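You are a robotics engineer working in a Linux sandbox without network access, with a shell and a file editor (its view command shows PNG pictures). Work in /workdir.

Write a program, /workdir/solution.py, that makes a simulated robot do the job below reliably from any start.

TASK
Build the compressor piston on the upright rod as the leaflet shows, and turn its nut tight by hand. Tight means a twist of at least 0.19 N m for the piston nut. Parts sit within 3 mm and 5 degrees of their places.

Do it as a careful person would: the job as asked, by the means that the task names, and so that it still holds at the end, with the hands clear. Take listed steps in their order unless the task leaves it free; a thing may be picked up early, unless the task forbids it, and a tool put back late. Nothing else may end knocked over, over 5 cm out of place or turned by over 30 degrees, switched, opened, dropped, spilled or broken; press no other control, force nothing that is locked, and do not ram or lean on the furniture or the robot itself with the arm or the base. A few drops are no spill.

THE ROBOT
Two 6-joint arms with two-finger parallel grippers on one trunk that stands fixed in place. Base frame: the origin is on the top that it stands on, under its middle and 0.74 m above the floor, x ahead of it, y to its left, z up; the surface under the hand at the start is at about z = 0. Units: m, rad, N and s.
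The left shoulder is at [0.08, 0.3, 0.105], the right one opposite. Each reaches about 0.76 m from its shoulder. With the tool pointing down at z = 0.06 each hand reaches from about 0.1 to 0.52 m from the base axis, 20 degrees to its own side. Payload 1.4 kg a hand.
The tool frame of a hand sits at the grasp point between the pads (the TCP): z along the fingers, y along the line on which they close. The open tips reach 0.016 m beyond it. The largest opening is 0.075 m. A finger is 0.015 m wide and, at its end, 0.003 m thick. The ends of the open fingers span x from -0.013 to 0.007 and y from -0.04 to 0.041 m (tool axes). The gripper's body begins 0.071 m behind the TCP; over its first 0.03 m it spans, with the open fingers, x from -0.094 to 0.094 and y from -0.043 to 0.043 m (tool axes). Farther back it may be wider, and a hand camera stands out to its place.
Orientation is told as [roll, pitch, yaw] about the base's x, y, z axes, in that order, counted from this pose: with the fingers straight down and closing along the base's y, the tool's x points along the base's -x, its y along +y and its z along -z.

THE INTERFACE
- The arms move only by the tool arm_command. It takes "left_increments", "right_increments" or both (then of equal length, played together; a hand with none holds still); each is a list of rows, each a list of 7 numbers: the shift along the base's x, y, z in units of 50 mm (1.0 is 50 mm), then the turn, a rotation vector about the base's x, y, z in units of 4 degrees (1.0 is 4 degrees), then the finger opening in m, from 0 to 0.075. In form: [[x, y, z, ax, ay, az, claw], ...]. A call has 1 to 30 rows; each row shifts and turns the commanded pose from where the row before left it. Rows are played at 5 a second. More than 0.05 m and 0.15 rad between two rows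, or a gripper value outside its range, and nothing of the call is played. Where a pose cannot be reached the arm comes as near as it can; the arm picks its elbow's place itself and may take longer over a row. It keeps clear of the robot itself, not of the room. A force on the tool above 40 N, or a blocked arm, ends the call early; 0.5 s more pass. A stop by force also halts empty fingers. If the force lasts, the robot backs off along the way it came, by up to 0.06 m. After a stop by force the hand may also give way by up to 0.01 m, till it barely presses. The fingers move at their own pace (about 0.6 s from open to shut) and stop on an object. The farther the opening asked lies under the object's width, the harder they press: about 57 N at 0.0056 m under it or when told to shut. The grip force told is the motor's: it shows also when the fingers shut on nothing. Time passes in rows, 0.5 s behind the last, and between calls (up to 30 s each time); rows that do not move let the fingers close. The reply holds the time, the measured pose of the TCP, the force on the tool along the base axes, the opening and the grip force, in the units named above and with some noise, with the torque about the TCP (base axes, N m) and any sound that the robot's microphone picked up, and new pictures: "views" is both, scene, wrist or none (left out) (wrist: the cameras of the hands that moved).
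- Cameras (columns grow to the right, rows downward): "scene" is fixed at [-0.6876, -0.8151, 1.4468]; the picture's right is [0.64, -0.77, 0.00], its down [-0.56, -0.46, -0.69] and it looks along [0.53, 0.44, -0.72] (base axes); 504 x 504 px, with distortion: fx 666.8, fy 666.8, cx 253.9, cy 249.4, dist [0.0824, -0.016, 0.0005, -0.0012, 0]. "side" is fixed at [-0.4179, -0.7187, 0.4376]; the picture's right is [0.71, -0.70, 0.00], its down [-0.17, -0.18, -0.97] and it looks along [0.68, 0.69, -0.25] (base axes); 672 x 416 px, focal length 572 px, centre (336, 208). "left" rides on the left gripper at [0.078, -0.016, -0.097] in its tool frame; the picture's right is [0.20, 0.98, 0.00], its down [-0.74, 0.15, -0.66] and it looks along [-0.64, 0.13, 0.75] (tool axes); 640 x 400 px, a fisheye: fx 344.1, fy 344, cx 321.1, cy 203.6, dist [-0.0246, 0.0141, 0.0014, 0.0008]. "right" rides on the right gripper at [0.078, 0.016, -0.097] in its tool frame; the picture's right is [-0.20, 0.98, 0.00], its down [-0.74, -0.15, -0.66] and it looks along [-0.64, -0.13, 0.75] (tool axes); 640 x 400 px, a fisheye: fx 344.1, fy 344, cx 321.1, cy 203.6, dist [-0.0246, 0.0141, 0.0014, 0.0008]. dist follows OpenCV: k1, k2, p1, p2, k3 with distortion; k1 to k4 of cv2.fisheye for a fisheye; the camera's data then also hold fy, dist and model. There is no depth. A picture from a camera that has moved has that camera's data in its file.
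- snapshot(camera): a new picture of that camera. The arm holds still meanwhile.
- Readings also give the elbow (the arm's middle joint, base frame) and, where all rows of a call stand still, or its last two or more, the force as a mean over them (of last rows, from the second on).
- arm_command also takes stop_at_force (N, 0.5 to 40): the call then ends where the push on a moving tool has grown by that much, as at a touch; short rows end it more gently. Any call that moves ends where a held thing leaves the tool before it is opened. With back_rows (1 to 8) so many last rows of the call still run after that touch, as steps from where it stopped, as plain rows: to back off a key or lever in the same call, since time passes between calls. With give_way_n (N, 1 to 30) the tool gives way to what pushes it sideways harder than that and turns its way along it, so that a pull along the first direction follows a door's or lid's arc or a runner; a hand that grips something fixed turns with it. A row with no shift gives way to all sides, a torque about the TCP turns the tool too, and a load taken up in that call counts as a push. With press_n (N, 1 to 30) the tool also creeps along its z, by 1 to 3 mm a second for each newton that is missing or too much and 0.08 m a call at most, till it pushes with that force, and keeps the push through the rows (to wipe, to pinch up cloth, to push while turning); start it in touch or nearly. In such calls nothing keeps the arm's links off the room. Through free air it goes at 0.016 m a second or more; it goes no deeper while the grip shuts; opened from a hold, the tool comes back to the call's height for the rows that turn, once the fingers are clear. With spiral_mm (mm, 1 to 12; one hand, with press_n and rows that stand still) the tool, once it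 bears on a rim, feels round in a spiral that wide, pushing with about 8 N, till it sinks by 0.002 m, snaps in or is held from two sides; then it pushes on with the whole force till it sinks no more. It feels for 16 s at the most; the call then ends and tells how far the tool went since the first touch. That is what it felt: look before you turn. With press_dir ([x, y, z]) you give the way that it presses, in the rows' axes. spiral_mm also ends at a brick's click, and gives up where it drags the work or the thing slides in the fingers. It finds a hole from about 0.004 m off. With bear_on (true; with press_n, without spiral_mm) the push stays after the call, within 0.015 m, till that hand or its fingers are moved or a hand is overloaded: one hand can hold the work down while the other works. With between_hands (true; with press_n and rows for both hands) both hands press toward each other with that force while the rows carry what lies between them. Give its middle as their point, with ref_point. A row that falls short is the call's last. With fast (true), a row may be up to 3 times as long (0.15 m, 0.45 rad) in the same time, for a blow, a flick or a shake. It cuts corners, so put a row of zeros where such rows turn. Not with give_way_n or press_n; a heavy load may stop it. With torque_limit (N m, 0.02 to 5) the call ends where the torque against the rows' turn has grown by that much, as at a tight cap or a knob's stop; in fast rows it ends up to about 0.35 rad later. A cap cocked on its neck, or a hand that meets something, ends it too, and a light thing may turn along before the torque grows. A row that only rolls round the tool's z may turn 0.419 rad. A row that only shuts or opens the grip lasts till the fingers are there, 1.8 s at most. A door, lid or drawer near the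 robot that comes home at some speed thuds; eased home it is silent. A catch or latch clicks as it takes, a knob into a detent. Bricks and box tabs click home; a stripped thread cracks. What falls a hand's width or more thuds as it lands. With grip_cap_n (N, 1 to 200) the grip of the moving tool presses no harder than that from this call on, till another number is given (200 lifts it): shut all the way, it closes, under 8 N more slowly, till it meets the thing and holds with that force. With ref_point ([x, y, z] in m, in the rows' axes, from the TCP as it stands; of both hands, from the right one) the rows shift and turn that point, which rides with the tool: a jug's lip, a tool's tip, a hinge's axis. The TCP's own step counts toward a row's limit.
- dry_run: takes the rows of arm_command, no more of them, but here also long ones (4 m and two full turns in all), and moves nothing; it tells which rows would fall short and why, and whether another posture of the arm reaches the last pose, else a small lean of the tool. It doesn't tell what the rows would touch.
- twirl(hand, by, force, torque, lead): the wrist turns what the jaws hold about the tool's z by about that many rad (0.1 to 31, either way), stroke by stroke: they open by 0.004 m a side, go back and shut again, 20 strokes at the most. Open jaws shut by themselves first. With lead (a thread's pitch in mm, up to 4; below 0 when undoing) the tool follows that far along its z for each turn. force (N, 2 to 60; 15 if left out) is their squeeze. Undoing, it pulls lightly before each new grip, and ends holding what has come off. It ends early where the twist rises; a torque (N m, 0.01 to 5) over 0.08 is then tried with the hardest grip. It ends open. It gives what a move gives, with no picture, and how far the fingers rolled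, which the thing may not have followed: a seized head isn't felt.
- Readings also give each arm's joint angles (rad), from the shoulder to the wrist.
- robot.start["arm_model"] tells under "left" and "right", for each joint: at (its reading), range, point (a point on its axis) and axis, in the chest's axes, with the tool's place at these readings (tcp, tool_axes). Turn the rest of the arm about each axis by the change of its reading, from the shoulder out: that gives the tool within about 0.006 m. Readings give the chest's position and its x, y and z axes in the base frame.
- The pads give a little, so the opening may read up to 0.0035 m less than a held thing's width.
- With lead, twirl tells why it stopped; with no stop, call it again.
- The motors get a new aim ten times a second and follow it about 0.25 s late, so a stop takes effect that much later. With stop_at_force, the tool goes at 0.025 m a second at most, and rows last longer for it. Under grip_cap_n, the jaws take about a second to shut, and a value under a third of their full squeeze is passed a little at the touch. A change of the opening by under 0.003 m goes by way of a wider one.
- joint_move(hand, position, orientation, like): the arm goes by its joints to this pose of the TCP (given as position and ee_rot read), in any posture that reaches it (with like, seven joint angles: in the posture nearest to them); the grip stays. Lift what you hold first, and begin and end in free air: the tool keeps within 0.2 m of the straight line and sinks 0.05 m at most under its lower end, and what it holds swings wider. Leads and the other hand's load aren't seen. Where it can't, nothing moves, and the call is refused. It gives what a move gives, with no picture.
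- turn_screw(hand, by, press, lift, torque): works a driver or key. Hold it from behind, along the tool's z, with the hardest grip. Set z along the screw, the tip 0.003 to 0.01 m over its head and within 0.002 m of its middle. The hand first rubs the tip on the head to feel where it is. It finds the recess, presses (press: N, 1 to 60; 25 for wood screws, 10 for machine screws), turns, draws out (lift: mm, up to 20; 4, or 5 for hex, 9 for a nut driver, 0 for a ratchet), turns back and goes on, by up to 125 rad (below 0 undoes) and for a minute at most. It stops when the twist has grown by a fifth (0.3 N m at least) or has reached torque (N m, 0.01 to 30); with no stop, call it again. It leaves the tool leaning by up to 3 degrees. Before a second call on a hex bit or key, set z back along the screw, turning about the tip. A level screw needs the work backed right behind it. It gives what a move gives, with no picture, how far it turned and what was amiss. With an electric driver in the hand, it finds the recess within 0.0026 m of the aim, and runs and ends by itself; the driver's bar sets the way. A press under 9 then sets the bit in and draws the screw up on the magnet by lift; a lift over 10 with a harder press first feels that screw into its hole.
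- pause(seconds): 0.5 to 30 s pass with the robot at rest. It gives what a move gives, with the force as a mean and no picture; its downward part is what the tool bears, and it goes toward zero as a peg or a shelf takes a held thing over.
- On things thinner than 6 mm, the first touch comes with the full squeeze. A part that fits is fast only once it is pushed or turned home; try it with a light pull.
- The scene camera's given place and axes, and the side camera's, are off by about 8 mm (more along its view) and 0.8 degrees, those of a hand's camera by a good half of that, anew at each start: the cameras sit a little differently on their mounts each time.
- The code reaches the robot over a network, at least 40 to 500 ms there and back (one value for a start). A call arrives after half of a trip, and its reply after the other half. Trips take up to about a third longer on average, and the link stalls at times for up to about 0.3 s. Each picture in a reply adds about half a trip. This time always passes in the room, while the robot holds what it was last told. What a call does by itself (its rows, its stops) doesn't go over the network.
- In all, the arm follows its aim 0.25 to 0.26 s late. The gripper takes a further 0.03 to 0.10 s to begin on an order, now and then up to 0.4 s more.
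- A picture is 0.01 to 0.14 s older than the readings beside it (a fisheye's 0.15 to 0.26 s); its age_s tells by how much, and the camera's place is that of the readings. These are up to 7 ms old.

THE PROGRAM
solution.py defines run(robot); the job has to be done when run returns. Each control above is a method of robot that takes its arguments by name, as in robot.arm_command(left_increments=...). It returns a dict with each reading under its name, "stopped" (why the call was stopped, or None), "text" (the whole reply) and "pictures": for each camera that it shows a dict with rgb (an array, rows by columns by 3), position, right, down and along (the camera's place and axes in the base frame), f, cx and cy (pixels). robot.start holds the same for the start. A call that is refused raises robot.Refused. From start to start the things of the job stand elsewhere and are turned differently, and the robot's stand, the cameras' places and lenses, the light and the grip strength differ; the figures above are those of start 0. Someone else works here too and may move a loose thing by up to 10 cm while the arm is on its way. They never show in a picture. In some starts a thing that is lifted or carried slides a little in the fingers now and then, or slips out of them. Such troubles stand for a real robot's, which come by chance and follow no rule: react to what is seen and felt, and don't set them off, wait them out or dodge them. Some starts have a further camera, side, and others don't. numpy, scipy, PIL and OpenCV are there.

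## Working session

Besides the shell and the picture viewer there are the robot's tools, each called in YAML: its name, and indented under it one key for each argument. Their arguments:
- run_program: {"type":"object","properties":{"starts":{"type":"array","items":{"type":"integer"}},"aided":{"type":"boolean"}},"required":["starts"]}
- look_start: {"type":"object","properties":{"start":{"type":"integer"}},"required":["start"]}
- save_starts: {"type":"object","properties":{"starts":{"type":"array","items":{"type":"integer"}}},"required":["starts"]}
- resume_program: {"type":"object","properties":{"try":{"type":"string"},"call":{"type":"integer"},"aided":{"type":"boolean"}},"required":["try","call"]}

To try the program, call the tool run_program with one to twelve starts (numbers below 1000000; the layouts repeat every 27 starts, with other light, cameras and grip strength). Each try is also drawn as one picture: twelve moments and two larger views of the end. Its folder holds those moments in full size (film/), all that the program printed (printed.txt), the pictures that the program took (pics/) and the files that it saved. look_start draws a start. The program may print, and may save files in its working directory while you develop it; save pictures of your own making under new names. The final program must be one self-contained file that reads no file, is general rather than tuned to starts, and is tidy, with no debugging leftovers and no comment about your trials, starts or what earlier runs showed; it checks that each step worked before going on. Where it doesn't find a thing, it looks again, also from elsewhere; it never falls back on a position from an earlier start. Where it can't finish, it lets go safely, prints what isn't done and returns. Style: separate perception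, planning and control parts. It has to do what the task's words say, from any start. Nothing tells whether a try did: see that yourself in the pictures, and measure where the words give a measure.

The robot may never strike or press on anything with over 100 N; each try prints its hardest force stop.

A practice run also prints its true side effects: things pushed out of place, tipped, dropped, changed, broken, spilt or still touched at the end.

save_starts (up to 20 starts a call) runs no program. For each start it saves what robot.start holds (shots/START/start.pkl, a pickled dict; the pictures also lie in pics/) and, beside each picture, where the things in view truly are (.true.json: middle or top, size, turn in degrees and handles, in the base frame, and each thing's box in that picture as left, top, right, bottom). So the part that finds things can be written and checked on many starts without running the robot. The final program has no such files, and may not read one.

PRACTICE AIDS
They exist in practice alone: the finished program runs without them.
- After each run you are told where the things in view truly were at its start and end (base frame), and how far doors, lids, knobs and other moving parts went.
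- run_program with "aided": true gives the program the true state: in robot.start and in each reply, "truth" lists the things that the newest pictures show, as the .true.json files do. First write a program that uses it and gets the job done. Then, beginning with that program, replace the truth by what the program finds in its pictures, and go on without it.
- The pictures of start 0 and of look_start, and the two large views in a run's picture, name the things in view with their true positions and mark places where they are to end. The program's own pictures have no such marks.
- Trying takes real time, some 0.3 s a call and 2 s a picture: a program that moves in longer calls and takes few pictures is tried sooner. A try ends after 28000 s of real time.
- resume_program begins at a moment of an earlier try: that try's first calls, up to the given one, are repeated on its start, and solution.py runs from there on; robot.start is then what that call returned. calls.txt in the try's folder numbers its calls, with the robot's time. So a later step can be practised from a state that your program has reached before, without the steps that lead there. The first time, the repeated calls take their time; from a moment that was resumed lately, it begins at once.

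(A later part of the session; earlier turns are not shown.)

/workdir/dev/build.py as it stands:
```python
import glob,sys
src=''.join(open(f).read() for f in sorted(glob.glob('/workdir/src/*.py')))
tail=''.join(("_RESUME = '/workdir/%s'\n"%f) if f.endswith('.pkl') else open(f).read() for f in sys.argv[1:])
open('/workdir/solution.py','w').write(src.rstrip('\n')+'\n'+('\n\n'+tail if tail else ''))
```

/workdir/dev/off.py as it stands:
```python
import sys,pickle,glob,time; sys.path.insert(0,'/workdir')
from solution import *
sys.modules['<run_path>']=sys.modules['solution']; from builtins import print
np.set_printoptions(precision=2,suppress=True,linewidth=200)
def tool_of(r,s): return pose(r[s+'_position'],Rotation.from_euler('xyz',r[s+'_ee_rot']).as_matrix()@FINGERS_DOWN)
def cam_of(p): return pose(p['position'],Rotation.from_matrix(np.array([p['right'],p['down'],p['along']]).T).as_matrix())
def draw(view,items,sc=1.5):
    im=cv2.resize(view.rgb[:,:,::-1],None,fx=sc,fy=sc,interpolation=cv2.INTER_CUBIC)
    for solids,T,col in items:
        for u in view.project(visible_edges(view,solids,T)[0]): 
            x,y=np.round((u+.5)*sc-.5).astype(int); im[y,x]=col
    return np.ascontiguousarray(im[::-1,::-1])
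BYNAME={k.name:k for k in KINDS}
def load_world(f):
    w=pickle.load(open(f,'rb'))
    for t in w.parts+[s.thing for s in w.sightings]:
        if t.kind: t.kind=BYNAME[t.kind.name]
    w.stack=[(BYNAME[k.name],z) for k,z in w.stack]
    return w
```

```bash
cd /workdir && sed -n 311,620p src/f_control.py
```

```text
    def mount(self, kind):
        seated = [part for part in self.world.loose(kind) if self.world.is_seated(kind, part.pose)]
        if seated:
            self.world.add_to_stack(seated[0])
        else:
            self.fetch(kind)
            self.put_on()
        if kind is NUT:
            self.screw_down()

    def empty_hands(self):
        if self.held:
            self.world.last_loss = self.held_pose[:3, 3]
            if self.held.hand.reading("width") > 0.005:
                self.set_down()
            self.held = None
        for hand in self.hands.values():
            if hand.opening == 0.0:
                self.let_go(hand, OPEN)

    def withdraw(self):
        """Lets go safely and takes both hands clear of the work."""
        for step in (self.empty_hands, *[lambda hand=hand: self.park(hand) for hand in self.hands.values()]):
            try:
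                step()
            except Trouble as trouble:
                print(trouble)

    # ---- Taking a part ----

    def fetch(self, kind):
        """Ends holding a part of this kind in a way that lets it go onto the rod."""
        grips = plan_grips(self.world, kind, self.tried_grips)
        if not grips:
            self.world.forget(self.world.loose(kind)[-1])
            raise Trouble("there is no way to take it as it seems to lie")
        lay_flat = grips[0].part.lies_flat
        self.tried_grips.append(grips[0])
        self.pick(grips[0])
        if needs_handover(kind, self.hold):
            self.hand_over()
        elif not lay_flat:
            raise Trouble("it has to be laid flat first")
        if plan_mounting(self.scene(self.held.hand), kind, self.hold)[1] == -np.inf:
            raise Trouble("it has to be taken in another way")

    def pick(self, grip):
        hand, part = self.hands[grip.side], grip.part
        self.take_turn(hand)
        self.travel(hand, self.posture_for(hand, backed_off(grip.pose)), grip.opening)
        self.sight_part(hand, grip)
        self.steer(hand, backed_off(grip.pose, 0.012, 0.0))
        self.steer(hand, backed_off(grip.pose, 0.005, 0.0), 0.7)
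        self.sight_part(hand, grip)
        self.settle(hand, grip.pose)
        hand.set_fingers(0.0)
        self.world.forget(part)
        try:
            hand.check_width(grip.width)
        except Trouble:
            self.let_go(hand, grip.opening)
            raise
        self.take_hold(hand, part.kind, grip.width, part.pose)
        hand.shift(np.r_[RAISE * UP, 0, 0, 0], pace=0.4)
        self.look(hand)
        self.check_grip()

    def sight_part(self, hand, grip):
        if grip.part not in self.look(hand)[1]:
            self.world.forget(grip.part)
            raise Trouble("it is no longer where it was")
        if self.scene(hand, grip.part).rate(grip.pose[None, None], grip.opening)[1][0] == -np.inf:
            raise Trouble("there is no room for the fingers after all")

    def hand_over(self):
        """Turns a carrier over by passing it to the other hand, which takes it by its hub."""
        giver, kind = self.held.hand, self.held.kind
        taker = self.hands[other_side(giver.side)]
        plan = plan_handover(self.world, giver.side, kind, self.held.width, self.hold)
        if plan is None:
            raise Trouble("it can't be turned over")
        posture, local = plan
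        self.travel(giver, posture)
        self.look(giver)
        self.check_grip()
        self.travel(taker, self.posture_for(taker, drawn_back(self.held_pose @ local, 0.06)), opening_for(kind.grip_width))
        try:
            self.receive(taker, local)
        finally:
            empty = giver if self.held.hand is taker else taker
            empty.set_fingers(OPEN)
            empty.move([drawn_back(empty.aim, 0.05)], pace=0.5)
        self.take_turn(taker)
        self.look(taker)
        self.check_grip()

    def receive(self, hand, local):
        """Steers a hand by its own camera onto the part that the other one holds out, and shuts it."""
        kind, offered = self.held.kind, self.held_pose
        for distance, doubt in ((0.03, 0.006), (0.012, 0.003), (0.0, 0.002)):
            fit = fit_aloft(self.arm(hand).locate(hand.take_picture()), kind, offered, (), doubt)
            if not fit or fit.support < 0.65:
                raise Trouble("the other hand does not see it")
            offered = fit.pose
            self.settle(hand, drawn_back(offered @ local, distance), 0.001 + 0.1 * distance)
        hand.set_fingers(0.0)
        hand.check_width(kind.grip_width)
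        self.take_hold(hand, kind, kind.grip_width, offered)

    def set_down(self):
        """Puts the held part on a free spot of the table."""
        hand, kind, width = self.held.hand, self.held.kind, self.held.width
        if self.world.is_over_stack(kind.middle(self.held_pose)):
            hand.shift(np.r_[max(0.0, ROD_TOP + HOVER - self.held_pose[2, 3]) * UP, 0, 0, 0], pace=0.4)
        self.take_turn(hand)
        plan = plan_set_down(self.scene(hand), kind, width, self.hold)
        if plan is None:
            raise Trouble("there is no free spot for it")
        spot, yaw = plan
        self.travel(hand, self.posture_for(hand, carrying(resting_frame(kind, width, self.hold), spot + RAISE * UP, yaw)))
        self.look(hand)
        resting = resting_frame(kind, width, self.hold)
        for height in (0.012, 0.003, -0.003):
            self.steer(hand, carrying(resting, spot + height * UP, yaw))
        self.world.parts.append(Thing.on_table(kind, self.tool(hand) @ resting))
        self.let_go(hand, opening_for(width))
        self.look(hand)

    # ---- Putting a part on the rod ----

    def over_rod(self, height, yaw):
        return carrying(self.hold, self.world.fixture.place + height * UP, yaw)

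    def carry_over(self, yaw):
        """Brings the held part over the rod, and the other hand's camera to its side."""
        hand, watcher = self.held.hand, self.hands[other_side(self.held.hand.side)]
        postures = [self.posture_for(hand, self.over_rod(z, yaw)) for z in (ROD_TOP + HOVER, self.world.seat_of(self.held.kind))]
        self.travel(hand, postures[0])
        self.check_grip()
        for watching in plan_watch(self.world, watcher.side, postures):
            try:
                return self.travel(watcher, watching, OPEN)
            except Trouble:
                continue

    def locate_held(self):
        self.check_grip()
        return self.look_from_two_sides(self.held.hand, self.held.kind, self.held_pose)

    def line_up(self, yaw):
        """Brings the held part from above to just over the place where it has to find its way."""
        hand, mouth = self.held.hand, self.world.mouth_of(self.held.kind)
        if self.held_pose[2, 3] > mouth + 0.03:
            self.steer(hand, self.over_rod(ROD_TOP + 0.01, yaw))
        self.steer(hand, self.over_rod(mouth + 0.011, yaw))
        self.locate_held()
        for height, gain in ((0.006, 1.0), (0.004, 0.6), (0.003, 0.5), (0.003, 0.5), (0.003, 0.5)):
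            error = self.steer(hand, self.over_rod(mouth + height, yaw), gain)
            if height < 0.005 and np.linalg.norm(error[:2]) < 0.0008 and np.abs(error[3:]).max() < 0.012:
                break

    def rub(self, radius):
        """Takes the held part to the rod's axis and once round it, with the push that is on."""
        hand = self.held.hand
        centre = shifted(hand.aim, 0.7 * (self.world.fixture.place - self.held_pose[:3, 3]) * [1, 1, 0])
        hand.move([centre, *shifted(centre, circle(radius, 0.0, 10)[0]), centre])

    def slide_down(self, yaw):
        """Lowers the held part with a light push, rubbing it round where it sticks. Tells whether it reached its seat."""
        hand, kind = self.held.hand, self.held.kind
        seat, narrows = self.world.seat_of(kind), min(self.world.mouth_of(kind), SHOULDER)
        radii = [0.002, 0.003, 0.004, 0.0055]
        told = height = self.held_pose[2, 3]
        while height > seat + 0.0015:
            target = max(seat - 0.006, height - (0.008 if height > narrows - 0.003 else 0.018))
            why = self.glide(hand, [self.over_rod(told, yaw), self.over_rod(target, yaw)], pace=0.2)
            if why:
                raise Trouble(f"the way down ended early: {why}")
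            told, before, height = target, height, self.held_pose[2, 3]
            if height > max(before - 0.002, seat + 0.0015):
                if height < seat + 0.003 or not radii:
                    break
                self.rub(radii.pop(0))
                height = self.held_pose[2, 3]
        self.check_grip()
        return height < seat + 0.003

    def put_on(self):
        hand, kind = self.held.hand, self.held.kind
        yaw = plan_mounting(self.scene(hand), kind, self.hold)[0]
        self.carry_over(yaw)
        for _ in range(4):
            self.line_up(yaw)
            if self.slide_down(yaw) or self.world.is_seated(kind, self.locate_held()):
                break
            print(f"{kind.name}: it did not go home, so it is lifted and lined up anew")
            self.steer(hand, self.over_rod(self.world.mouth_of(kind) + 0.02, yaw))
        else:
            raise Trouble("it does not go onto the rod")
        seated = self.world.on_axis(kind, self.world.seat_of(kind), spin_of(self.held_pose))
        self.let_go(hand, OPEN)
        if not self.world.is_seated(kind, self.look_from_two_sides(hand, kind, seated.pose)):
            self.world.last_loss = seated.place
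            raise Trouble("it does not sit in its place")
        self.world.add_to_stack(seated)

    def let_go(self, hand, opening):
        self.held = None
        hand.set_fingers(opening)
        hand.play([backed_off(hand.aim, 0.02), backed_off(hand.aim, 0.05)], pace=0.5)

    # ---- Turning the nut ----

    def screw_down(self):
        """Runs the nut down its thread stroke by stroke, and turns it tight."""
        world = self.world
        strokes = plan_strokes(world, world.nut)
        if strokes is None:
            raise Trouble("neither arm can turn the nut")
        hand = self.hands[strokes.side]
        self.take_turn(hand)
        tool = strokes.pose(world.nut.place, strokes.start_for(spin_of(world.nut.pose)))
        self.travel(hand, self.posture_for(hand, backed_off(tool, 0.03)), NUT_OPENING)
        self.sight_nut(hand)
        self.steer(hand, shifted(tool, 0.012 * UP))
        limit, stopped = self.TWIST_STOP, False
        for count in range(self.MOST_STROKES):
            if stopped or count % 3 == 0:
                self.sight_nut(hand)
            yaw = self.grip_nut(hand, strokes)
            if stopped and world.nut.place[2] < world.stack_top + 0.0012:
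                if self.tighten(hand, strokes, yaw):
                    break
            else:
                limit = min(limit + 0.1 * stopped, 2 * self.TWIST_STOP)
                stopped = self.turn_nut(hand, strokes, yaw, strokes.last, torque_limit=limit)
            hand.set_fingers(NUT_OPENING)
            self.swing(hand, strokes, yaw_of(self.tool(hand)), strokes.start_for(spin_of(world.nut.pose)))
        else:
            raise Trouble("it does not come tight")
        self.let_go(hand, NUT_OPENING)
        self.sight_nut(hand)
        if world.nut.place[2] > world.stack_top + 0.0015:
            raise Trouble("it does not sit on the end plate")

    def sight_nut(self, hand):
        self.look(hand)
        if not self.world.nut:
            raise Trouble("it is no longer on the rod")

    def swing(self, hand, strokes, start, end, sink=0.0, **options):
        """Swings the hand round the rod from one yaw to another. Tells why that ended early, or None."""
        end = start + wrapped(end - start)
        shares = np.linspace(0.0, 1.0, 2 + int(abs(end - start) / 0.12))
        return self.glide(hand, strokes.pose(self.world.nut.place - np.outer(sink * shares, UP), start + (end - start) * shares), **options)

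    def grip_nut(self, hand, strokes):
        """Shuts the jaws on two flats of the nut. Gives the hand's yaw."""
        yaw = strokes.start_for(spin_of(self.world.nut.pose))
        self.settle(hand, strokes.pose(self.world.nut.place, yaw), 0.0015)
        hand.set_fingers(0.0)
        hand.check_width(NUT.grip_width, 0.002)
        return yaw

    def turn_nut(self, hand, strokes, start, end, **options):
        """Turns the gripped nut and follows it down the thread. Tells whether the twist stopped that."""
        world = self.world
        why = self.swing(hand, strokes, start, end, PITCH * (start - end) / (2 * np.pi), **options)
        yaw = start + wrapped(yaw_of(self.tool(hand)) - start)
        world.move_nut(max(world.stack_top, world.nut.place[2] - PITCH * (start - yaw) / (2 * np.pi)), yaw)
        if why and "torque" not in why:
            raise Trouble(f"the stroke ended early: {why}")
        return bool(why)

    def twist(self, hand):
        """The torque about the rod with which the nut resists the hand."""
        arm = self.tool(hand)[:3, 3] - self.world.nut.place
        return hand.reading("wrist_torque")[2] + np.cross(arm, hand.reading("force"))[2]

    def tighten(self, hand, strokes, yaw):
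        """Turns on in small steps till the nut bears the full twist. Tells whether it did."""
        hand.move([], rest=3)
        idle, twists = max(0.0, self.twist(hand)), [0.0, 0.0]
        while yaw > strokes.last and min(twists[-2:]) < self.TWIST_TIGHT:
            step = 0.012 + max(0.0, self.TWIST_TIGHT - twists[-1]) / 7
            self.turn_nut(hand, strokes, yaw, yaw - step, rest=3)
            yaw, twists = yaw - step, twists + [self.twist(hand) - idle]
            if hand.reading("width") > NUT.grip_width + 0.0005:
                return max(twists) > 0.75 * self.TWIST_TIGHT
        return min(twists[-2:]) >= self.TWIST_TIGHT


def run(robot):
    builder = Builder(robot)
    try:
        builder.build()
    except Exception as trouble:
        left = builder.world.needed if builder.world else LEAFLET_ORDER
        print(f"Not done, as {trouble}. Still to be mounted or tightened: {', '.join(kind.name for kind in left)}")
    if builder.world:
        builder.withdraw()
```

```bash
cd /workdir && cat dev/sum.sh dev/log_tail.py dev/exp_inject.py dev/show.py; for s in 1 7 11 12 14 15; do echo "== $s"; dev/sum.sh runs/021_start$s | cut -c1-200 | head -40; done
```

```text
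#!/bin/bash
# sum.sh rundir... : the notable events, without plain flat drops
for d in "$@"; do echo "=== $d  drops $(grep -c ^DROP $d/dev.txt) looks $(grep -c ^LOOK_AT $d/dev.txt)"; grep -E "^(DROP|STRAY|!!|HAND_OVER)" $d/dev.txt | grep -vE "fingers are 0 mm|laid flat first" | sed -E 's/array\(//g; s/\)//g; s/ +/ /g; s/ TRUE.*//; s/ t [0-9]+ ->//' | grep -vE "^DROP.*[ ,](4|5|7|10)\. ?\], (0|180)$" | cut -c1-${W:-130} | awk '{ if ($0==p) n++; else { if (n) print "   x" n+1; n=0; print }; p=$0 }'; done
import pickle, time, traceback, builtins
np.set_printoptions(precision=1, suppress=True, linewidth=220)
_LOG, _TXT, _B = [], [], [None]
def _say(*a): _TXT.append(' '.join(str(x) for x in a))
def print(*a): _say('!!', *a); builtins.print(str(' '.join(map(str, a)))[:110])
class _Tap:
    def __init__(s, robot): s.robot, s.start, s.Refused = robot, robot.start, robot.Refused; _LOG.append(s.slim(robot.start, {}))
    def slim(s, r, k):
        r = dict(r, args=k); r['pictures'] = {n: dict(p, rgb=cv2.imencode('.png', p['rgb'], [cv2.IMWRITE_PNG_COMPRESSION, 1])[1]) for n, p in r.get('pictures', {}).items() if n in SIDES}; return r
    def __getattr__(s, name):
        def call(**k):
            r = getattr(s.robot, name)(**k); _LOG.append(s.slim(r, k)); return r
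        return call
def _state(b, hand):
    s = '#%d t%.0f %s F%s Tz%.2f w%.1f lag%s' % (len(_LOG) - 1, b.link.reply['time_s'], hand.side[0], np.round(hand.reading('force')).astype(int), hand.reading('wrist_torque')[2], hand.reading('width') * 1000, np.round(difference(hand.read, hand.aim) * 1000).astype(int))
    if b.held and b.held.hand is hand and b.world.fixture:
        T = b.held_pose
        if np.linalg.norm(T[:2, 3] - b.world.fixture.place[:2]) < 0.02: s += ' part%s tilt%s' % ((T[:3, 3] - b.world.fixture.place) * 1000, np.degrees(T[:2, 2]))
    return s
def _wrap(cls, name, after):
    f = getattr(cls, name)
    def g(*a, **k):
        out = f(*a, **k); after(out, *a, **k); return out
    setattr(cls, name, g)
_fit_aloft = fit_aloft
def fit_aloft(view, kind, expected, *a):
    f = _fit_aloft(view, kind, expected, *a)
    if f: _say('   aloft %s sup %.2f seen %.2f moved' % (view.station.side[0], f.support, f.seen), (f.pose[:3, 3] - expected[:3, 3]) * 1000, np.degrees(f.pose[:2, 2] - expected[:2, 2]))
    else: _say('   aloft None', view.station.side[0])
    return f
def _keep(w, view, part=None):
    if w.fixture is not None: _B.append((len(_LOG) - 1, view.station.side, view.camera.copy(), w.fixture.pose, [(k.name, z) for k, z in w.stack], part, w.arms[view.station.side].mount, [(p.kind.name, p.pose) for p in w.parts]))
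def _truth(kind, T):
    ts = [t for t in _LOG[-1].get('truth', []) if t['name'] == kind.name]
    t = min(ts, key=lambda t: np.linalg.norm(t['centre'] - T[:3, 3]), default=None)
    return t and 'TRUE %s tilt %s' % ((np.array(t['centre']) - kind.height / 2 * UP) * 1000, t['tilt'])
_take_in = World.take_in
def _ti(w, view, blockers=()):
    before, n = view.camera.copy(), list(w.parts); out = _take_in(w, view, blockers); held = _B[0].held
    ref = before[:3, 3] + 0.125 * before[:3, 2]
    _say('   view found', len(out), 'fix' * (w.fixture in out), 'shift', (apply(view.camera @ inverse(before), [ref])[0] - ref) * 1000,
         *['NEW %s %s' % (p.kind.name, p.place[:2] * 1000) for p in w.parts if p not in n], *['GONE %s %s' % (p.kind.name, p.place[:2] * 1000) for p in n if p not in w.parts])
    _keep(w, view, held and (held.kind.name, held.seen_as.copy()))
    return out
World.take_in = _ti
def _tri(T, w, views, kind, expected):
    for v in views: _keep(w, v, (kind.name, inverse(v.camera) @ (expected if T is None else T)))
    if T is not None: _say('   #%d TRI' % (len(_LOG) - 1), (T[:3, 3] - w.fixture.place) * 1000, np.degrees(T[:2, 2]), 'moved', (T[:3, 3] - expected[:3, 3]) * 1000, 'chi', np.array([(s.misfit()[0] ** 2).sum() for s in w.sightings if s.station in [v.station for v in views] and s.thing not in w.parts]), _truth(kind, T))
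_wrap(World, 'triangulate', _tri)
_wrap(Hand, 'play', lambda out, hand, *a, **k: _say(' ', _state(_B[0], hand), 'pic' * ('views' in k), out or ''))
def _before(cls, name, say):
    f = getattr(cls, name)
    def g(*a, **k):
        _say(name.upper(), say(*a, **k)); return f(*a, **k)
    setattr(cls, name, g)
_before(Builder, 'pick', lambda b, g: '%s %s at %s tilt %.0f w %.0f lean %.2f yaw %.2f score %.1f' % (g.part.kind.name, g.side, g.part.place * 1000, np.degrees(tilt_of(g.part.pose)), g.width * 1000, np.arctan2(-g.local[2, 0], -g.local[2, 2]), yaw_of(g.pose), g.score))
for _n in ('empty_hands', 'hand_over', 'receive', 'tighten', 'set_down', 'rub', 'line_up', 'slide_down', 'let_go', 'carry_over', 'survey', 'search'): _before(Builder, _n, lambda *a, **k: '')
def _save(b, kind):
    pickle.dump((b.world, {s: (h.aim, h.opening) for s, h in b.hands.items()}, len(_LOG) - 1), open('state_%d.pkl' % len(b.world.stack), 'wb')); _flush()
    return '%s after call %d' % (kind.name, len(_LOG) - 1)
def _flush(): open('dev.txt', 'w').write('\n'.join(_TXT))
_before(Builder, 'install', _save)
def _nut(b, hand, strokes):
    t = [t for t in _LOG[-1].get('truth', []) if t['name'] == NUT.name]
    return 'z %.1f spin %.0f' % (b.world.nut.place[2] * 1000, np.degrees(spin_of(b.world.nut.pose))), t and (t[0]['centre'][2] - 0.0065, t[0]['yaw'], t[0]['tilt'])
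_wrap(Builder, 'grip_nut', lambda out, b, *a, **k: _say('NUT', 'yaw %.0f' % np.degrees(out), *_nut(b, *a, **k)))
_wrap(Builder, 'turn_nut', lambda out, b, hand, *a, **k: _say('    twist %.2f yaw %.1f' % (b.twist(hand), np.degrees(yaw_of(b.tool(hand))))))
_wrap(World, 'sight_stray', lambda p, w, *a: p and _say('STRAY', p.kind.name, p.middle * 1000, 'rel', (p.place - w.fixture.place) * 1000, 'tilt %.0f' % np.degrees(tilt_of(p.pose)), _truth(p.kind, p.pose)))
_before(Worker, 'look_at', lambda b, spot: spot * 1000)
_build0 = Builder.build
def _guard(f):
    def g(*a):
        try: f(*a)
        except Exception: _say(traceback.format_exc()); raise
    return g
_ps = plan_strokes
def plan_strokes(*a): r = _ps(*a); _say('STROKES', r); return r
_RESUME = globals().get('_RESUME')
if _RESUME:
    def _build(b):
        b.world, aims, _ = pickle.load(open(_RESUME, 'rb')); names = {k.name: k for k in KINDS}
        for t in b.world.parts + [s.thing for s in b.world.sightings]:
            if t.kind: t.kind = names[t.kind.name]
        b.world.stack = [(names[k.name], z) for k, z in b.world.stack]
        if b.world.bare.shape[1] == 387: b.world.bare = np.pad(b.world.bare, ((0, 0), (40, 40)))
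        for s, h in b.hands.items(): h.aim, h.opening = aims[s]
        globals().get('_AFTER', lambda b: None)(b)
        b.assemble()
    Builder.build = _build
    def _hand(h, link, side, f=Hand.__init__):
        now, link.reply = link.reply, pickle.load(open(_RESUME.rsplit('/', 1)[0] + '/start.pkl', 'rb')); f(h, link, side); link.reply = now
    Hand.__init__ = _hand
Builder.build = _guard(Builder.build)
_init = Builder.__init__
def _bi(b, robot): _B[0] = b; _init(b, robot)
Builder.__init__ = _bi
_run = run
def run(robot):
    t0, c0 = time.time(), time.process_time()
    import sys, types; m = sys.modules[World.__module__] = types.ModuleType(World.__module__); m.__dict__.update(globals())
    pickle.dump(pickle.load(open(_RESUME.rsplit('/', 1)[0] + '/start.pkl', 'rb')) if _RESUME else robot.start, open('start.pkl', 'wb'))
    try: _run(_Tap(robot))
    except Exception: print(traceback.format_exc()[-100:]); _say(traceback.format_exc())
    b = _B[0]
    builtins.print('built', b.world and len(b.world.stack), 'sim %.0f real %.0f cpu %.0f calls %d' % (b.link.reply['time_s'], time.time() - t0, time.process_time() - c0, len(_LOG)))
    open('dev.txt', 'w').write('\n'.join(_TXT)); pickle.dump(_LOG, open('log.pkl', 'wb')); pickle.dump(_B[1:], open('views.pkl', 'wb'))
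_T0, _RNG, _SEEN = time.time(), [None], {}
_carry_over = Builder.carry_over
def _inject(b, yaw):
    w, hand, kind = b.world, b.held.hand, b.held.kind
    rng = _RNG[0] = _RNG[0] or np.random.default_rng(int(abs(w.fixture.place[0]) * 1e7) + 1)
    n = _SEEN[len(w.stack)] = _SEEN.get(len(w.stack), 0) + 1
    if n > 1 or rng.random() > _P.get(kind.name, 0.6) or time.time() - _T0 > 2700: return _carry_over(b, yaw)
    route = plan_route(b.scene(hand), hand.joints, b.posture_for(hand, b.over_rod(ROD_TOP + HOVER, yaw)), b.held.width, load_balls(kind, b.hold))
    if route is None: return _carry_over(b, yaw)
    path = [hand.joints]
    for q in route:
        tools = hand.chain.forward(np.linspace(path[-1], q, 21))[0]
        count = hand.rows_needed(20 * np.abs(difference(tools[1:], tools[:-1])).max(0))
        path += list(np.linspace(path[-1], q, count + 1)[1:])
    k = int(rng.integers(int(len(path) * 0.55), len(path) + 1)); rows = []
    for i, T in enumerate((list(hand.chain.forward(np.array(path[1:]))[0]) + [None] * 3)[:k + 3]):
        if i >= k: hand.opening = min(OPEN, b.held.width + 0.003)
        rows += hand.rows_to(hand.aim if T is None else T, 1)
    b.link.play({hand.side: rows}); hand.move([], rest=4); hand.set_fingers(0.0); hand.move([], rest=3)
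    known = [p.middle for p in w.loose(kind)] + [w.fixture.place + (z + k_.height / 2) * UP for k_, z in w.stack if k_ is kind]
    ts = [t for t in b.link.robot.snapshot(camera='scene').get('truth', []) if t['name'] == kind.name]
    for p in known:
        near = min(ts, key=lambda t: np.linalg.norm((t['centre'] - p) * [1, 1, 3]), default=None)
        if near and np.linalg.norm((near['centre'] - p) * [1, 1, 3]) < 0.03: ts.remove(near)
    _say('DROP', kind.name, '%d/%d' % (k, len(path) - 1), 'stack', len(w.stack), 't %.0f' % b.link.reply['time_s'], '->', ts and (np.array(ts[0]['centre']) * 1000, (inverse(w.fixture.pose) @ np.r_[ts[0]['centre'], 1])[:3] * 1000, ts[0]['tilt']))
    b.check_grip()
    return _carry_over(b, yaw)
Builder.carry_over = _inject
_P = {'piston nut': 1.0, 'end plate': 0.7}
_look_at = Worker.look_at
def _capped(b, spot):
    if time.time() - _T0 > 3800: raise RuntimeError('time cap')
    return _look_at(b, spot)
Worker.look_at = _capped
print = lambda *a: _say('!!', *a) or ('Not done' in str(a[0]) and builtins.print(str(a[0])[:110]))
# show.py rundir call [call...] : draws the program's beliefs on logged pictures
from off import *
d=sys.argv[1]; L=pickle.load(open(d+'/log.pkl','rb')); V={'%d%s'%(v[0],v[1][0]):v for v in pickle.load(open(d+'/views.pkl','rb'))}
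def pic(i,s): p=dict(L[i]['pictures'][s]); p['rgb']=cv2.imdecode(p['rgb'],1); return p
def view_of(key):
    i,s,cam,fix,stack,held,mount,parts=V[key]; p=pic(i,s); v=View(Station(s,None,cam),Lens(p),p['rgb'],L[i][s+'_width']).develop(mount); return v
if __name__=='__main__':
    ims=[]; crop='c' in sys.argv; bare='b' in sys.argv
    for i in [k for a in sys.argv[2:] for k in V if k==a or k[:-1]==a]:
        _,s,cam,fix,stack,held,mount,parts=V[i]; v=view_of(i)
        items=[(FIXTURE+[x for k,z in stack for x in lifted(BYNAME[k].solids,z)],fix,(0,255,255))]+[(BYNAME[k].solids,T,(0,255,0)) for k,T in parts]
        if held: items.append((BYNAME[held[0]].solids,cam@held[1],(255,0,255)))
        im=draw(v,[] if bare else items,2.0 if crop else 1.0)
        if crop:
            c=(v.lens.size-v.lens.project(held[1][:3,3] if held else apply(inverse(mount),[[0,0,0.02]])[0]))*2; x,y=int(np.clip(c[0],190,1090)),int(np.clip(c[1],130,500)); im=im[y-130:y+170,x-190:x+190]
        ims.append(cv2.putText(np.ascontiguousarray(im),str(i),(5,18),0,.6,(0,255,255),2))
    n=4 if crop else 2
    while len(ims)%n and len(ims)>n: ims.append(ims[0]*0)
    cv2.imwrite('dev/t.png',np.vstack([np.hstack(ims[i:i+n]) for i in range(0,len(ims),n)]))
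== 1
=== runs/021_start1  drops 6 looks 16
STRAY end plate [636.7 135.3 7.5] rel [355.6 182.3 3.3] tilt 18
DROP short carrier 4/7 stack 2 ([240., 3., 19.], [-41.9, 48.7, 19. ], 0
DROP sealing ring 12/12 stack 5 ([284., -46., 114.], [ 2. , 0.2, 114. ], 13
STRAY sealing ring [280.8 -40.7 114.3] rel [ -1.1 4.6 110.4] tilt 13
DROP tall carrier 11/10 stack 8 ([285., -50., 136.], [ 3.1, -3.6, 136. ], 0
STRAY tall carrier [280.8 -45. 136.2] rel [ -1.4 1.7 126.3] tilt 3
!! end plate: the right arm's move ended early: stopped in row 8 (right hand: the held thing left the tool; the commanded pose is 
== 7
=== runs/021_start7  drops 8 looks 27
STRAY tall carrier [373.2 207.7 7.9] rel [ 39.5 164.7 -2.1] tilt 2
!! tall carrier: it is no longer where it was
STRAY tall carrier [374.2 203. 10.1] rel [ 39.8 160.4 0.2] tilt 4
DROP short carrier 10/9 stack 2 ([335., 50., 93.], [ 2. , 7.3, 93. ], 0
STRAY short carrier [332.5 42.5 93.9] rel [ 0. -0.1 87.3] tilt 3
STRAY sealing ring [344.2 144.7 2.5] rel [ 11.4 101.6 -1.5] tilt 2
DROP short carrier 12/11 stack 4 ([335., 50., 106.], [ 1.6, 6.3, 106. ], 0
STRAY short carrier [331.8 48. 105.5] rel [-1.5 4.5 98.8] tilt 3
DROP sealing ring 9/9 stack 5 ([340., 48., 114.], [ 6.5, 4.5, 114. ], 165
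STRAY sealing ring [339.9 40.4 111.5] rel [ 5.7 -2.9 107.6] tilt 14
!! piston nut: it does not sit in its place
STRAY piston nut [332.4 43.4 172.9] rel [ -1. 0.5 166.4] tilt 1
== 11
=== runs/021_start11  drops 7 looks 16
DROP tall carrier 11/10 stack 0 ([335., 200., 76.], [-4.1, 7.5, 76. ], 0
STRAY tall carrier [338.6 192.4 76.6] rel [-0.1 -0.1 66.6] tilt 2
DROP rider band 7/9 stack 1 ([380., 86., 26.], [ 42.6, -105.8, 26. ], 90
STRAY rider band [381.5 78.3 27.1] rel [ 40.7 -120.7 27. ] tilt 90
DROP short carrier 9/12 stack 2 ([321., 116., 13.], [-16.7, -77.1, 13. ], 14
!! short carrier: it is no longer where it was
STRAY short carrier [280.6 -59.7 7.8] rel [ -57.5 -252.2 14.5] tilt 179
HAND_OVER 
STRAY rider band [508.4 -80.5 11.8] rel [ 170.3 -273.4 4.8] tilt 1
!! piston nut: it did not go home, so it is lifted and lined up anew
== 12
=== runs/021_start12  drops 4 looks 18
!! sealing ring: the left arm's move ended early: stopped in row 8 (left hand: the held thing left the tool; the commanded pose is
STRAY sealing ring [322.5 312.1 1.8] rel [ 43.9 263.5 -2.2] tilt 1
DROP sealing ring 9/14 stack 5 ([147., 77., 17.], [-131.5, 27.9, 17. ], 32
STRAY sealing ring [140.8 74.3 16.7] rel [-136.8 23.8 13.4] tilt 35
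!! tall carrier: there is no clear way for the right arm
== 14
=== runs/021_start14  drops 5 looks 19
DROP tall carrier 6/10 stack 0 ([267., 60., 17.], [-72.7, 1.6, 17. ], 17
STRAY tall carrier [271.2 67.4 16.8] rel [-65.2 7.4 7.4] tilt 19
!! tall carrier: the right arm's move ended early: stopped in row 11 (right hand: the held thing left the tool; the commanded pose
STRAY sealing ring [255.6 128.5 3.1] rel [-83.9 68.4 -0.9] tilt 1
DROP tall carrier 6/9 stack 8 ([289., 99., 22.], [-49.5, 40.4, 22. ], 0
STRAY tall carrier [288.4 105.9 24.6] rel [-51.7 45.8 14.6] tilt 3
!! end plate: the left arm's move ended early: stopped in row 1 (left hand: the held thing left the tool; the commanded pose is no
== 15
=== runs/021_start15  drops 5 looks 23
DROP rider band 13/12 stack 1 ([336., -49., 86.], [11. , 0.1, 86. ], 15
STRAY rider band [325.3 -49. 88.2] rel [-1.3 -0.7 81.4] tilt 15
DROP sealing ring 9/8 stack 3 ([335., -50., 95.], [ 9.4, -0.4, 95. ], 0
STRAY sealing ring [325.1 -50.7 96.9] rel [-0.5 -1. 92.9] tilt 2
DROP end plate 11/11 stack 10 ([347., 28., 11.], [21.7, 77.9, 11. ], 163
STRAY end plate [335.8 31.4 14.7] rel [10.5 80. 10.3] tilt 16
STRAY piston nut [ 466.2 -318.5 21.9] rel [ 138.3 -268.7 15.9] tilt 23
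```

```bash
cd /workdir && grep -nE "^(DROP|STRAY|!!|HAND_OVER|PICK|INSTALL|LOOK_AT)" runs/021_start10/dev.txt | cut -c1-200 | sed -n 1,140p
```

```text
4:INSTALL tall carrier after call 8
6:PICK tall carrier left at [ 222.8 -152.6    0. ] tilt 0 w 40 lean 0.84 yaw -1.23 score -1.1
53:INSTALL rider band after call 41
55:PICK rider band right at [ 566.6 -253.9    0. ] tilt 0 w 52 lean 0.78 yaw 0.09 score -1.4
77:DROP rider band 10/14 stack 1 t 145 -> (array([415., -57.,   7.]), array([ 82.1, -54. ,   7. ]), 0)
78:!! rider band: it is not gripped as it should be: the fingers are 0 mm apart
84:LOOK_AT [332.3  -3.9 106. ]
89:LOOK_AT [360. -50.   0.]
95:PICK rider band left at [443.3  61.5   0. ] tilt 0 w 52 lean 0.78 yaw -0.96 score -1.4
137:INSTALL short carrier after call 97
139:PICK short carrier right at [ 363.1 -268.6    0. ] tilt 0 w 40 lean 0.78 yaw 0.10 score -0.6
161:DROP short carrier 10/11 stack 2 t 282 -> (array([ 388., -206.,    7.]), array([  53.8, -202.3,    7. ]), 180)
162:!! short carrier: it is not gripped as it should be: the fingers are 0 mm apart
168:LOOK_AT [332.5  -4.1 106. ]
173:LOOK_AT [360. -50.   0.]
180:STRAY short carrier [ 386.2 -210.1    7.4] rel [  53.5 -205.8   14.1] tilt 179 TRUE [ 388.  -206.     0.4] tilt 180
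181:LOOK_AT [ 386.2 -210.1    7.4]
188:PICK short carrier right at [ 386.6 -210.3   13.7] tilt 178 w 50 lean 3.05 yaw 0.26 score 17.8
210:HAND_OVER 
264:INSTALL sealing ring after call 175
266:PICK sealing ring left at [ 318.5 -161.3    0. ] tilt 0 w 52 lean 0.78 yaw -1.06 score -0.6
303:INSTALL short carrier after call 199
305:PICK short carrier right at [ 436.4 -137.5    0. ] tilt 0 w 40 lean 0.46 yaw 0.41 score -0.4
325:DROP short carrier 11/10 stack 4 t 540 -> (array([417.,  -7.,   7.]), array([84.6, -3.7,  7. ]), 180)
326:!! short carrier: it is not gripped as it should be: the fingers are 0 mm apart
332:LOOK_AT [332.4  -4.  119.3]
337:LOOK_AT [360. -50.   0.]
344:STRAY short carrier [413.2 -12.1   8.5] rel [80.7 -8.2 15.1] tilt 179 TRUE [417.   -7.    0.4] tilt 180
345:LOOK_AT [413.2 -12.1   8.5]
353:PICK short carrier right at [413.8 -10.4  13.6] tilt 179 w 50 lean -3.10 yaw -0.79 score 15.9
375:HAND_OVER 
425:INSTALL sealing ring after call 273
427:PICK sealing ring left at [255.5 326.5   0. ] tilt 0 w 52 lean 0.46 yaw 0.53 score -0.4
445:DROP sealing ring 9/14 stack 5 t 743 -> (array([363.,  99.,   4.]), array([ 31.7, 102. ,   4. ]), 0)
446:!! sealing ring: it is not gripped as it should be: the fingers are 0 mm apart
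452:LOOK_AT [332.1  -3.3 132.6]
456:LOOK_AT [360.  50.   0.]
461:PICK sealing ring left at [358.5  96.4   0. ] tilt 0 w 52 lean 0.70 yaw -0.80 score -1.3
469:!! sealing ring: it is no longer where it was
472:LOOK_AT [360.  50.   0.]
477:PICK sealing ring left at [358.5  96.3   0. ] tilt 0 w 52 lean 0.46 yaw -0.80 score -1.5
485:!! sealing ring: there is no room for the fingers after all
489:PICK sealing ring left at [358.4  96.    0. ] tilt 0 w 52 lean 0.84 yaw -0.60 score -1.7
493:!! sealing ring: it is no longer where it was
496:LOOK_AT [360.  50.   0.]
501:PICK sealing ring left at [358.5  96.4   0. ] tilt 0 w 52 lean 0.62 yaw -1.00 score -1.4
541:INSTALL short carrier after call 336
543:PICK short carrier right at [457.9 -20.7   0. ] tilt 0 w 40 lean 0.46 yaw 0.61 score -0.4
565:DROP short carrier 7/10 stack 6 t 915 -> (array([392., -17.,  20.]), array([ 59.9, -14.7,  20. ]), 2)
566:!! short carrier: it is not gripped as it should be: the fingers are 0 mm apart
572:LOOK_AT [331.9  -2.9 132.6]
577:LOOK_AT [360. -50.   0.]
583:STRAY short carrier [390.9 -18.5  17.5] rel [ 59.1 -15.4  10.8] tilt 2 TRUE [392.  -17.   13.4] tilt 2
584:LOOK_AT [390.9 -18.5  17.5]
590:PICK short carrier right at [388.5 -20.1  13.1] tilt 1 w 40 lean 0.15 yaw -0.53 score 19.0
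595:!! short carrier: it is no longer where it was
598:LOOK_AT [360. -50.   0.]
603:STRAY short carrier [389.  -18.8  18.4] rel [ 57.  -15.7  11.7] tilt 1 TRUE [392.  -17.   13.4] tilt 2
604:LOOK_AT [389.  -18.8  18.4]
611:PICK short carrier left at [388.6 -19.7  12.3] tilt 2 w 40 lean 0.15 yaw 0.00 score 19.3
621:!! short carrier: it is no longer where it was
624:LOOK_AT [360. -50.   0.]
630:STRAY short carrier [391.7 -17.8  16.6] rel [ 60.  -14.7  10. ] tilt 2 TRUE [392.  -17.   13.4] tilt 2
631:LOOK_AT [391.7 -17.8  16.6]
637:PICK short carrier right at [388.3 -20.3  13.6] tilt 1 w 40 lean -0.00 yaw -0.53 score 18.8
642:!! short carrier: it is no longer where it was
645:LOOK_AT [360. -50.   0.]
649:LOOK_AT [360.  50.   0.]
654:LOOK_AT [460.  50.   0.]
659:STRAY short carrier [388.3 -19.1  19. ] rel [ 56.7 -16.6  12.4] tilt 4 TRUE [392.  -17.   13.4] tilt 2
660:LOOK_AT [388.3 -19.1  19. ]
667:PICK short carrier left at [388.3 -19.2  12.5] tilt 2 w 40 lean 0.15 yaw 0.00 score 19.3
673:!! short carrier: it is no longer where it was
676:LOOK_AT [360. -50.   0.]
682:STRAY short carrier [391.  -18.3  17.1] rel [ 59.4 -15.1  10.4] tilt 1 TRUE [392.  -17.   13.4] tilt 2
683:LOOK_AT [391.  -18.3  17.1]
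689:PICK short carrier right at [388.4 -20.3  13.2] tilt 1 w 40 lean 0.15 yaw -0.53 score 19.0
694:!! short carrier: it is no longer where it was
697:LOOK_AT [360. -50.   0.]
702:STRAY short carrier [389.  -18.9  18.3] rel [ 57.3 -15.8  11.6] tilt 0 TRUE [392.  -17.   13.4] tilt 2
703:LOOK_AT [389.  -18.9  18.3]
710:PICK short carrier left at [388.6 -20.   12.4] tilt 1 w 40 lean 0.15 yaw 0.00 score 19.3
715:!! short carrier: it is no longer where it was
718:LOOK_AT [360. -50.   0.]
724:STRAY short carrier [394.9 -15.5  13. ] rel [ 63.2 -12.    6.4] tilt 2 TRUE [392.  -17.   13.4] tilt 2
725:LOOK_AT [394.9 -15.5  13. ]
732:STRAY short carrier [389.  -20.9  17.9] rel [ 57.2 -18.2  11.3] tilt 5 TRUE [392.  -17.   13.4] tilt 2
733:LOOK_AT [389.  -20.9  17.9]
740:PICK short carrier right at [388.4 -20.   12.5] tilt 2 w 40 lean -0.00 yaw -0.52 score 18.6
757:!! short carrier: it has to be laid flat first
760:!! short carrier: there is no clear way for the right arm
763:!! short carrier: there is no clear way for the right arm
781:!! Not done, as the short carrier could not be mounted. Still to be mounted or tightened: short carrier, breaker ring, tall carrier, rider band, end plate, piston nut
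784:!! there is no clear way for the right arm
```

```bash
cd /workdir && sed -n 586,622p runs/021_start10/dev.txt | cut -c1-200; sed -n 736,790p runs/021_start10/dev.txt | cut -c1-200; sed -n 459,495p runs/021_start10/dev.txt | cut -c1-200; python dev/build.py; cat dev/off.py | head -40
```

```text
  #365 t955 r F[-1 -1  0] Tz-0.02 w75.2 lag[-2 -2  1 -4  0 -6] pic 
   aloft r sup 0.81 seen 0.92 moved [-1.8  0.   0.6] [1.3 1.6]
   view found 5 fix shift [-0.7  1.7 -0.5]
SEARCH 
PICK short carrier right at [388.5 -20.1  13.1] tilt 1 w 40 lean 0.15 yaw -0.53 score 19.0
  #366 t972 r F[1 1 0] Tz0.01 w53.1 lag[ 1  0  0  1  0 -1]  
  #367 t973 r F[0 0 0] Tz0.02 w53.1 lag[ 1  0  0  1  0 -1] pic 
   aloft r sup 0.88 seen 0.38 moved [-1.5  2.7  0.3] [-4.1 -5.6]
   view found 2 fix shift [ 0.5 -1.   0.8]
!! short carrier: it is no longer where it was
EMPTY_HANDS 
SEARCH 
LOOK_AT [360. -50.   0.]
  #368 t983 r F[0 0 1] Tz-0.04 w75.1 lag[ 3  1 -1 -3 -6  1]  
  #369 t984 r F[0 0 1] Tz0.01 w75.1 lag[ 3  1 -1 -3 -6  0] pic 
   view found 5 fix shift [-0.1  0.6 -0.7]
   aloft r sup 0.80 seen 1.00 moved [ 0.1  0.1 -0.1] [-0.5 -0. ]
STRAY short carrier [389.  -18.8  18.4] rel [ 57.  -15.7  11.7] tilt 1 TRUE [392.  -17.   13.4] tilt 2
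LOOK_AT [389.  -18.8  18.4]
  #370 t997 r F[ 1 -1  1] Tz0.01 w75.1 lag[ 2 -2 -1 -1  1  8]  
  #371 t1001 l F[0 0 0] Tz0.01 w74.9 lag[ 1  5 -1  1 -4  5]  
  #372 t1002 l F[0 0 1] Tz0.00 w74.9 lag[ 1  5 -1  1 -4  5] pic 
   aloft l sup 0.85 seen 0.97 moved [-1.  -2.2  0.9] [-0.6  2.7]
   view found 3 fix shift [0.3 0.9 0.2]
SEARCH 
PICK short carrier left at [388.6 -19.7  12.3] tilt 2 w 40 lean 0.15 yaw 0.00 score 19.3
  #373 t1017 l F[0 0 0] Tz0.00 w53.1 lag[ 1 -1  1 -5 -4 -2]  
  #374 t1018 l F[0 0 0] Tz0.00 w53.1 lag[ 2  0  2 -5 -5 -2] pic 
   aloft l sup 0.75 seen 0.45 moved [-1.1 -1.9  1.2] [-4.1  7.5]
   view found 4 fix shift [ 0.3  1.4 -0.4]
  #375 t1025 l F[ 2 -2  0] Tz0.03 w53.1 lag[ 1  1  2 -2 -6  2]  
  #376 t1026 l F[0 0 0] Tz-0.03 w53.1 lag[ 1  1  3  3 -7  5]  
  #377 t1027 l F[0 0 0] Tz0.02 w53.1 lag[ 1  1  3  3 -7  3] pic 
   aloft l sup 0.85 seen 0.40 moved [ 1.7 -0.2 -1.4] [-1.9  1. ]
   view found 2 fix shift [-0.6  0.2 -0.6]
!! short carrier: it is no longer where it was
EMPTY_HANDS 
  #420 t1322 r F[0 0 1] Tz-0.02 w74.9 lag[-1 -2  1 -4 -4 -8] pic 
   aloft r sup 0.84 seen 0.99 moved [-1.1  3.5  0.5] [-1.6 -3.8]
   view found 5 fix shift [ 0.5 -0.7  0.1]
SEARCH 
PICK short carrier right at [388.4 -20.   12.5] tilt 2 w 40 lean -0.00 yaw -0.52 score 18.6
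  #421 t1346 r F[-1 -1  0] Tz-0.01 w52.7 lag[ 1 -2  2  0  0  1]  
  #422 t1346 r F[ 0 -1 -1] Tz0.01 w52.7 lag[ 1 -2  2  0  0  1] pic 
   aloft r sup 0.82 seen 0.42 moved [-0.2  0.6  0.6] [-3.8  0.4]
   view found 2 fix shift [ 0.4 -0.4 -0.1]
  #423 t1354 r F[2 0 0] Tz0.00 w52.7 lag[-1  0  0 -1  4 -3]  
  #424 t1355 r F[2 0 0] Tz0.03 w52.7 lag[-1  0 -1  1  2  0]  
  #425 t1356 r F[1 0 0] Tz-0.02 w52.7 lag[-1  0 -1  1  2  0] pic 
   aloft r sup 0.77 seen 0.42 moved [ 2.7 -1.5 -1. ] [-3.4 -0.2]
   view found 2 fix shift [-1.1  1.1 -0.5]
  #426 t1363 r F[ 0  1 -1] Tz0.01 w52.7 lag[-2  0 -2 -7 12  2]  
  #427 t1364 r F[0 0 0] Tz0.01 w52.7 lag[-1  0 -3 -6 14  2]  
  #428 t1365 r F[1 1 0] Tz-0.02 w38.7 lag[-1  0 -3 -4  7  2]  
  #429 t1367 r F[1 1 0] Tz0.01 w38.7 lag[ 0  1  0  4 -2  2]  
  #430 t1368 r F[-1  1  0] Tz-0.01 w38.7 lag[ 1  1  0  4 -2  2] pic 
   aloft r sup 0.78 seen 0.49 moved [ 0.8  0.5 -1. ] [1.7 1.8]
   view found 1 fix shift [ 0.1 -0.4  0.3]
!! short carrier: it has to be laid flat first
EMPTY_HANDS 
SET_DOWN 
!! short carrier: there is no clear way for the right arm
EMPTY_HANDS 
SET_DOWN 
!! short carrier: there is no clear way for the right arm
Traceback (most recent call last):
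  File "solution.py", line 2461, in g
    try: f(*a)
         ~^^^^
  File "solution.py", line 2064, in build
    self.assemble()
    ~~~~~~~~~~~~~^^
  File "solution.py", line 2068, in assemble
    self.install(kind)
    ~~~~~~~~~~~~^^^^^^
  File "solution.py", line 2442, in g
    _say(name.upper(), say(*a, **k)); return f(*a, **k)
                                             ~^^^^^^^^^
  File "solution.py", line 2084, in install
    raise Trouble(f"the {kind.name} could not be mounted")
<run_path>.Trouble: the short carrier could not be mounted

!! Not done, as the short carrier could not be mounted. Still to be mounted or tightened: short carrier, breaker ring, tall carrier, rider band, end plate, piston nut
EMPTY_HANDS 
SET_DOWN 
!! there is no clear way for the right arm
  #431 t1382 r F[ 0  1 -2] Tz0.01 w74.8 lag[-1 -2  2 -5 -1  0]  
   view found 5 fix shift [-0.3 -0.6  0. ] NEW sealing ring [358.5  96.4]
SEARCH 
PICK sealing ring left at [358.5  96.4   0. ] tilt 0 w 52 lean 0.70 yaw -0.80 score -1.3
  #295 t780 l F[1 0 0] Tz0.00 w70.8 lag[-1  2 -1  4  2 14]  
  #296 t780 l F[0 1 0] Tz0.02 w70.8 lag[-1  3 -1  5  3 13] pic 
   view found 4 fix shift [-0.3 -0.5 -0.3]
  #297 t784 l F[0 0 1] Tz0.01 w70.8 lag[-1  1 -1 -1 -6  1]  
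  #298 t785 l F[0 0 1] Tz-0.03 w70.8 lag[-1 -1  0  1 -7  0]  
  #299 t786 l F[-1  1  1] Tz-0.04 w70.8 lag[-1 -1  0  1 -8 -1] pic 
   view found 2 fix shift [ 0.3 -0.6  0.3]
!! sealing ring: it is no longer where it was
EMPTY_HANDS 
SEARCH 
LOOK_AT [360.  50.   0.]
  #300 t792 l F[ 0  0 -1] Tz-0.02 w74.4 lag[-2  0 -1 -3 -2 -5]  
  #301 t793 l F[0 0 0] Tz-0.01 w74.4 lag[-2  0 -1 -5 -1 -6] pic 
   view found 5 fix shift [ 0.1 -0.1 -0. ] NEW sealing ring [358.5  96.3]
SEARCH 
PICK sealing ring left at [358.5  96.3   0. ] tilt 0 w 52 lean 0.46 yaw -0.80 score -1.5
  #302 t801 l F[1 0 1] Tz0.00 w70.4 lag[ 0 -1  3 -1 -8  0]  
  #303 t802 l F[ 0 -1  0] Tz0.01 w70.4 lag[ 0 -1  3 -1 -7 -1] pic 
   view found 4 fix shift [-0.7 -1.8 -0. ]
  #304 t806 l F[-1  1  0] Tz0.00 w70.4 lag[-1  2  0  5  3 -2]  
  #305 t807 l F[0 0 0] Tz-0.04 w70.4 lag[ 1  0  3  3 -5 -6]  
  #306 t808 l F[0 0 1] Tz0.03 w70.4 lag[ 1  0  3  3 -5 -5] pic 
   view found 4 fix shift [0.7 1.1 0.2]
!! sealing ring: there is no room for the fingers after all
EMPTY_HANDS 
SEARCH 
SEARCH 
PICK sealing ring left at [358.4  96.    0. ] tilt 0 w 52 lean 0.84 yaw -0.60 score -1.7
  #307 t814 l F[1 0 0] Tz-0.05 w70.4 lag[ 0  0  0  6 -4 -1]  
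  #308 t815 l F[1 0 0] Tz0.01 w70.4 lag[ 0  0  0  5 -3 -3] pic 
   view found 3 fix shift [0.3 0.1 0.2]
!! sealing ring: it is no longer where it was
EMPTY_HANDS 
SEARCH 
import sys,pickle,glob,time; sys.path.insert(0,'/workdir')
from solution import *
sys.modules['<run_path>']=sys.modules['solution']; from builtins import print
np.set_printoptions(precision=2,suppress=True,linewidth=200)
def tool_of(r,s): return pose(r[s+'_position'],Rotation.from_euler('xyz',r[s+'_ee_rot']).as_matrix()@FINGERS_DOWN)
def cam_of(p): return pose(p['position'],Rotation.from_matrix(np.array([p['right'],p['down'],p['along']]).T).as_matrix())
def draw(view,items,sc=1.5):
    im=cv2.resize(view.rgb[:,:,::-1],None,fx=sc,fy=sc,interpolation=cv2.INTER_CUBIC)
    for solids,T,col in items:
        for u in view.project(visible_edges(view,solids,T)[0]): 
            x,y=np.round((u+.5)*sc-.5).astype(int); im[y,x]=col
    return np.ascontiguousarray(im[::-1,::-1])
BYNAME={k.name:k for k in KINDS}
def load_world(f):
    w=pickle.load(open(f,'rb'))
    for t in w.parts+[s.thing for s in w.sightings]:
        if t.kind: t.kind=BYNAME[t.kind.name]
    w.stack=[(BYNAME[k.name],z) for k,z in w.stack]
    return w
```

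```bash
cd /workdir && export OMP_NUM_THREADS=1 && PYTHONPATH=dev:$PYTHONPATH python dev/show.py runs/021_start10 367 377 299 308 430 306
```

```text
(no output)
```

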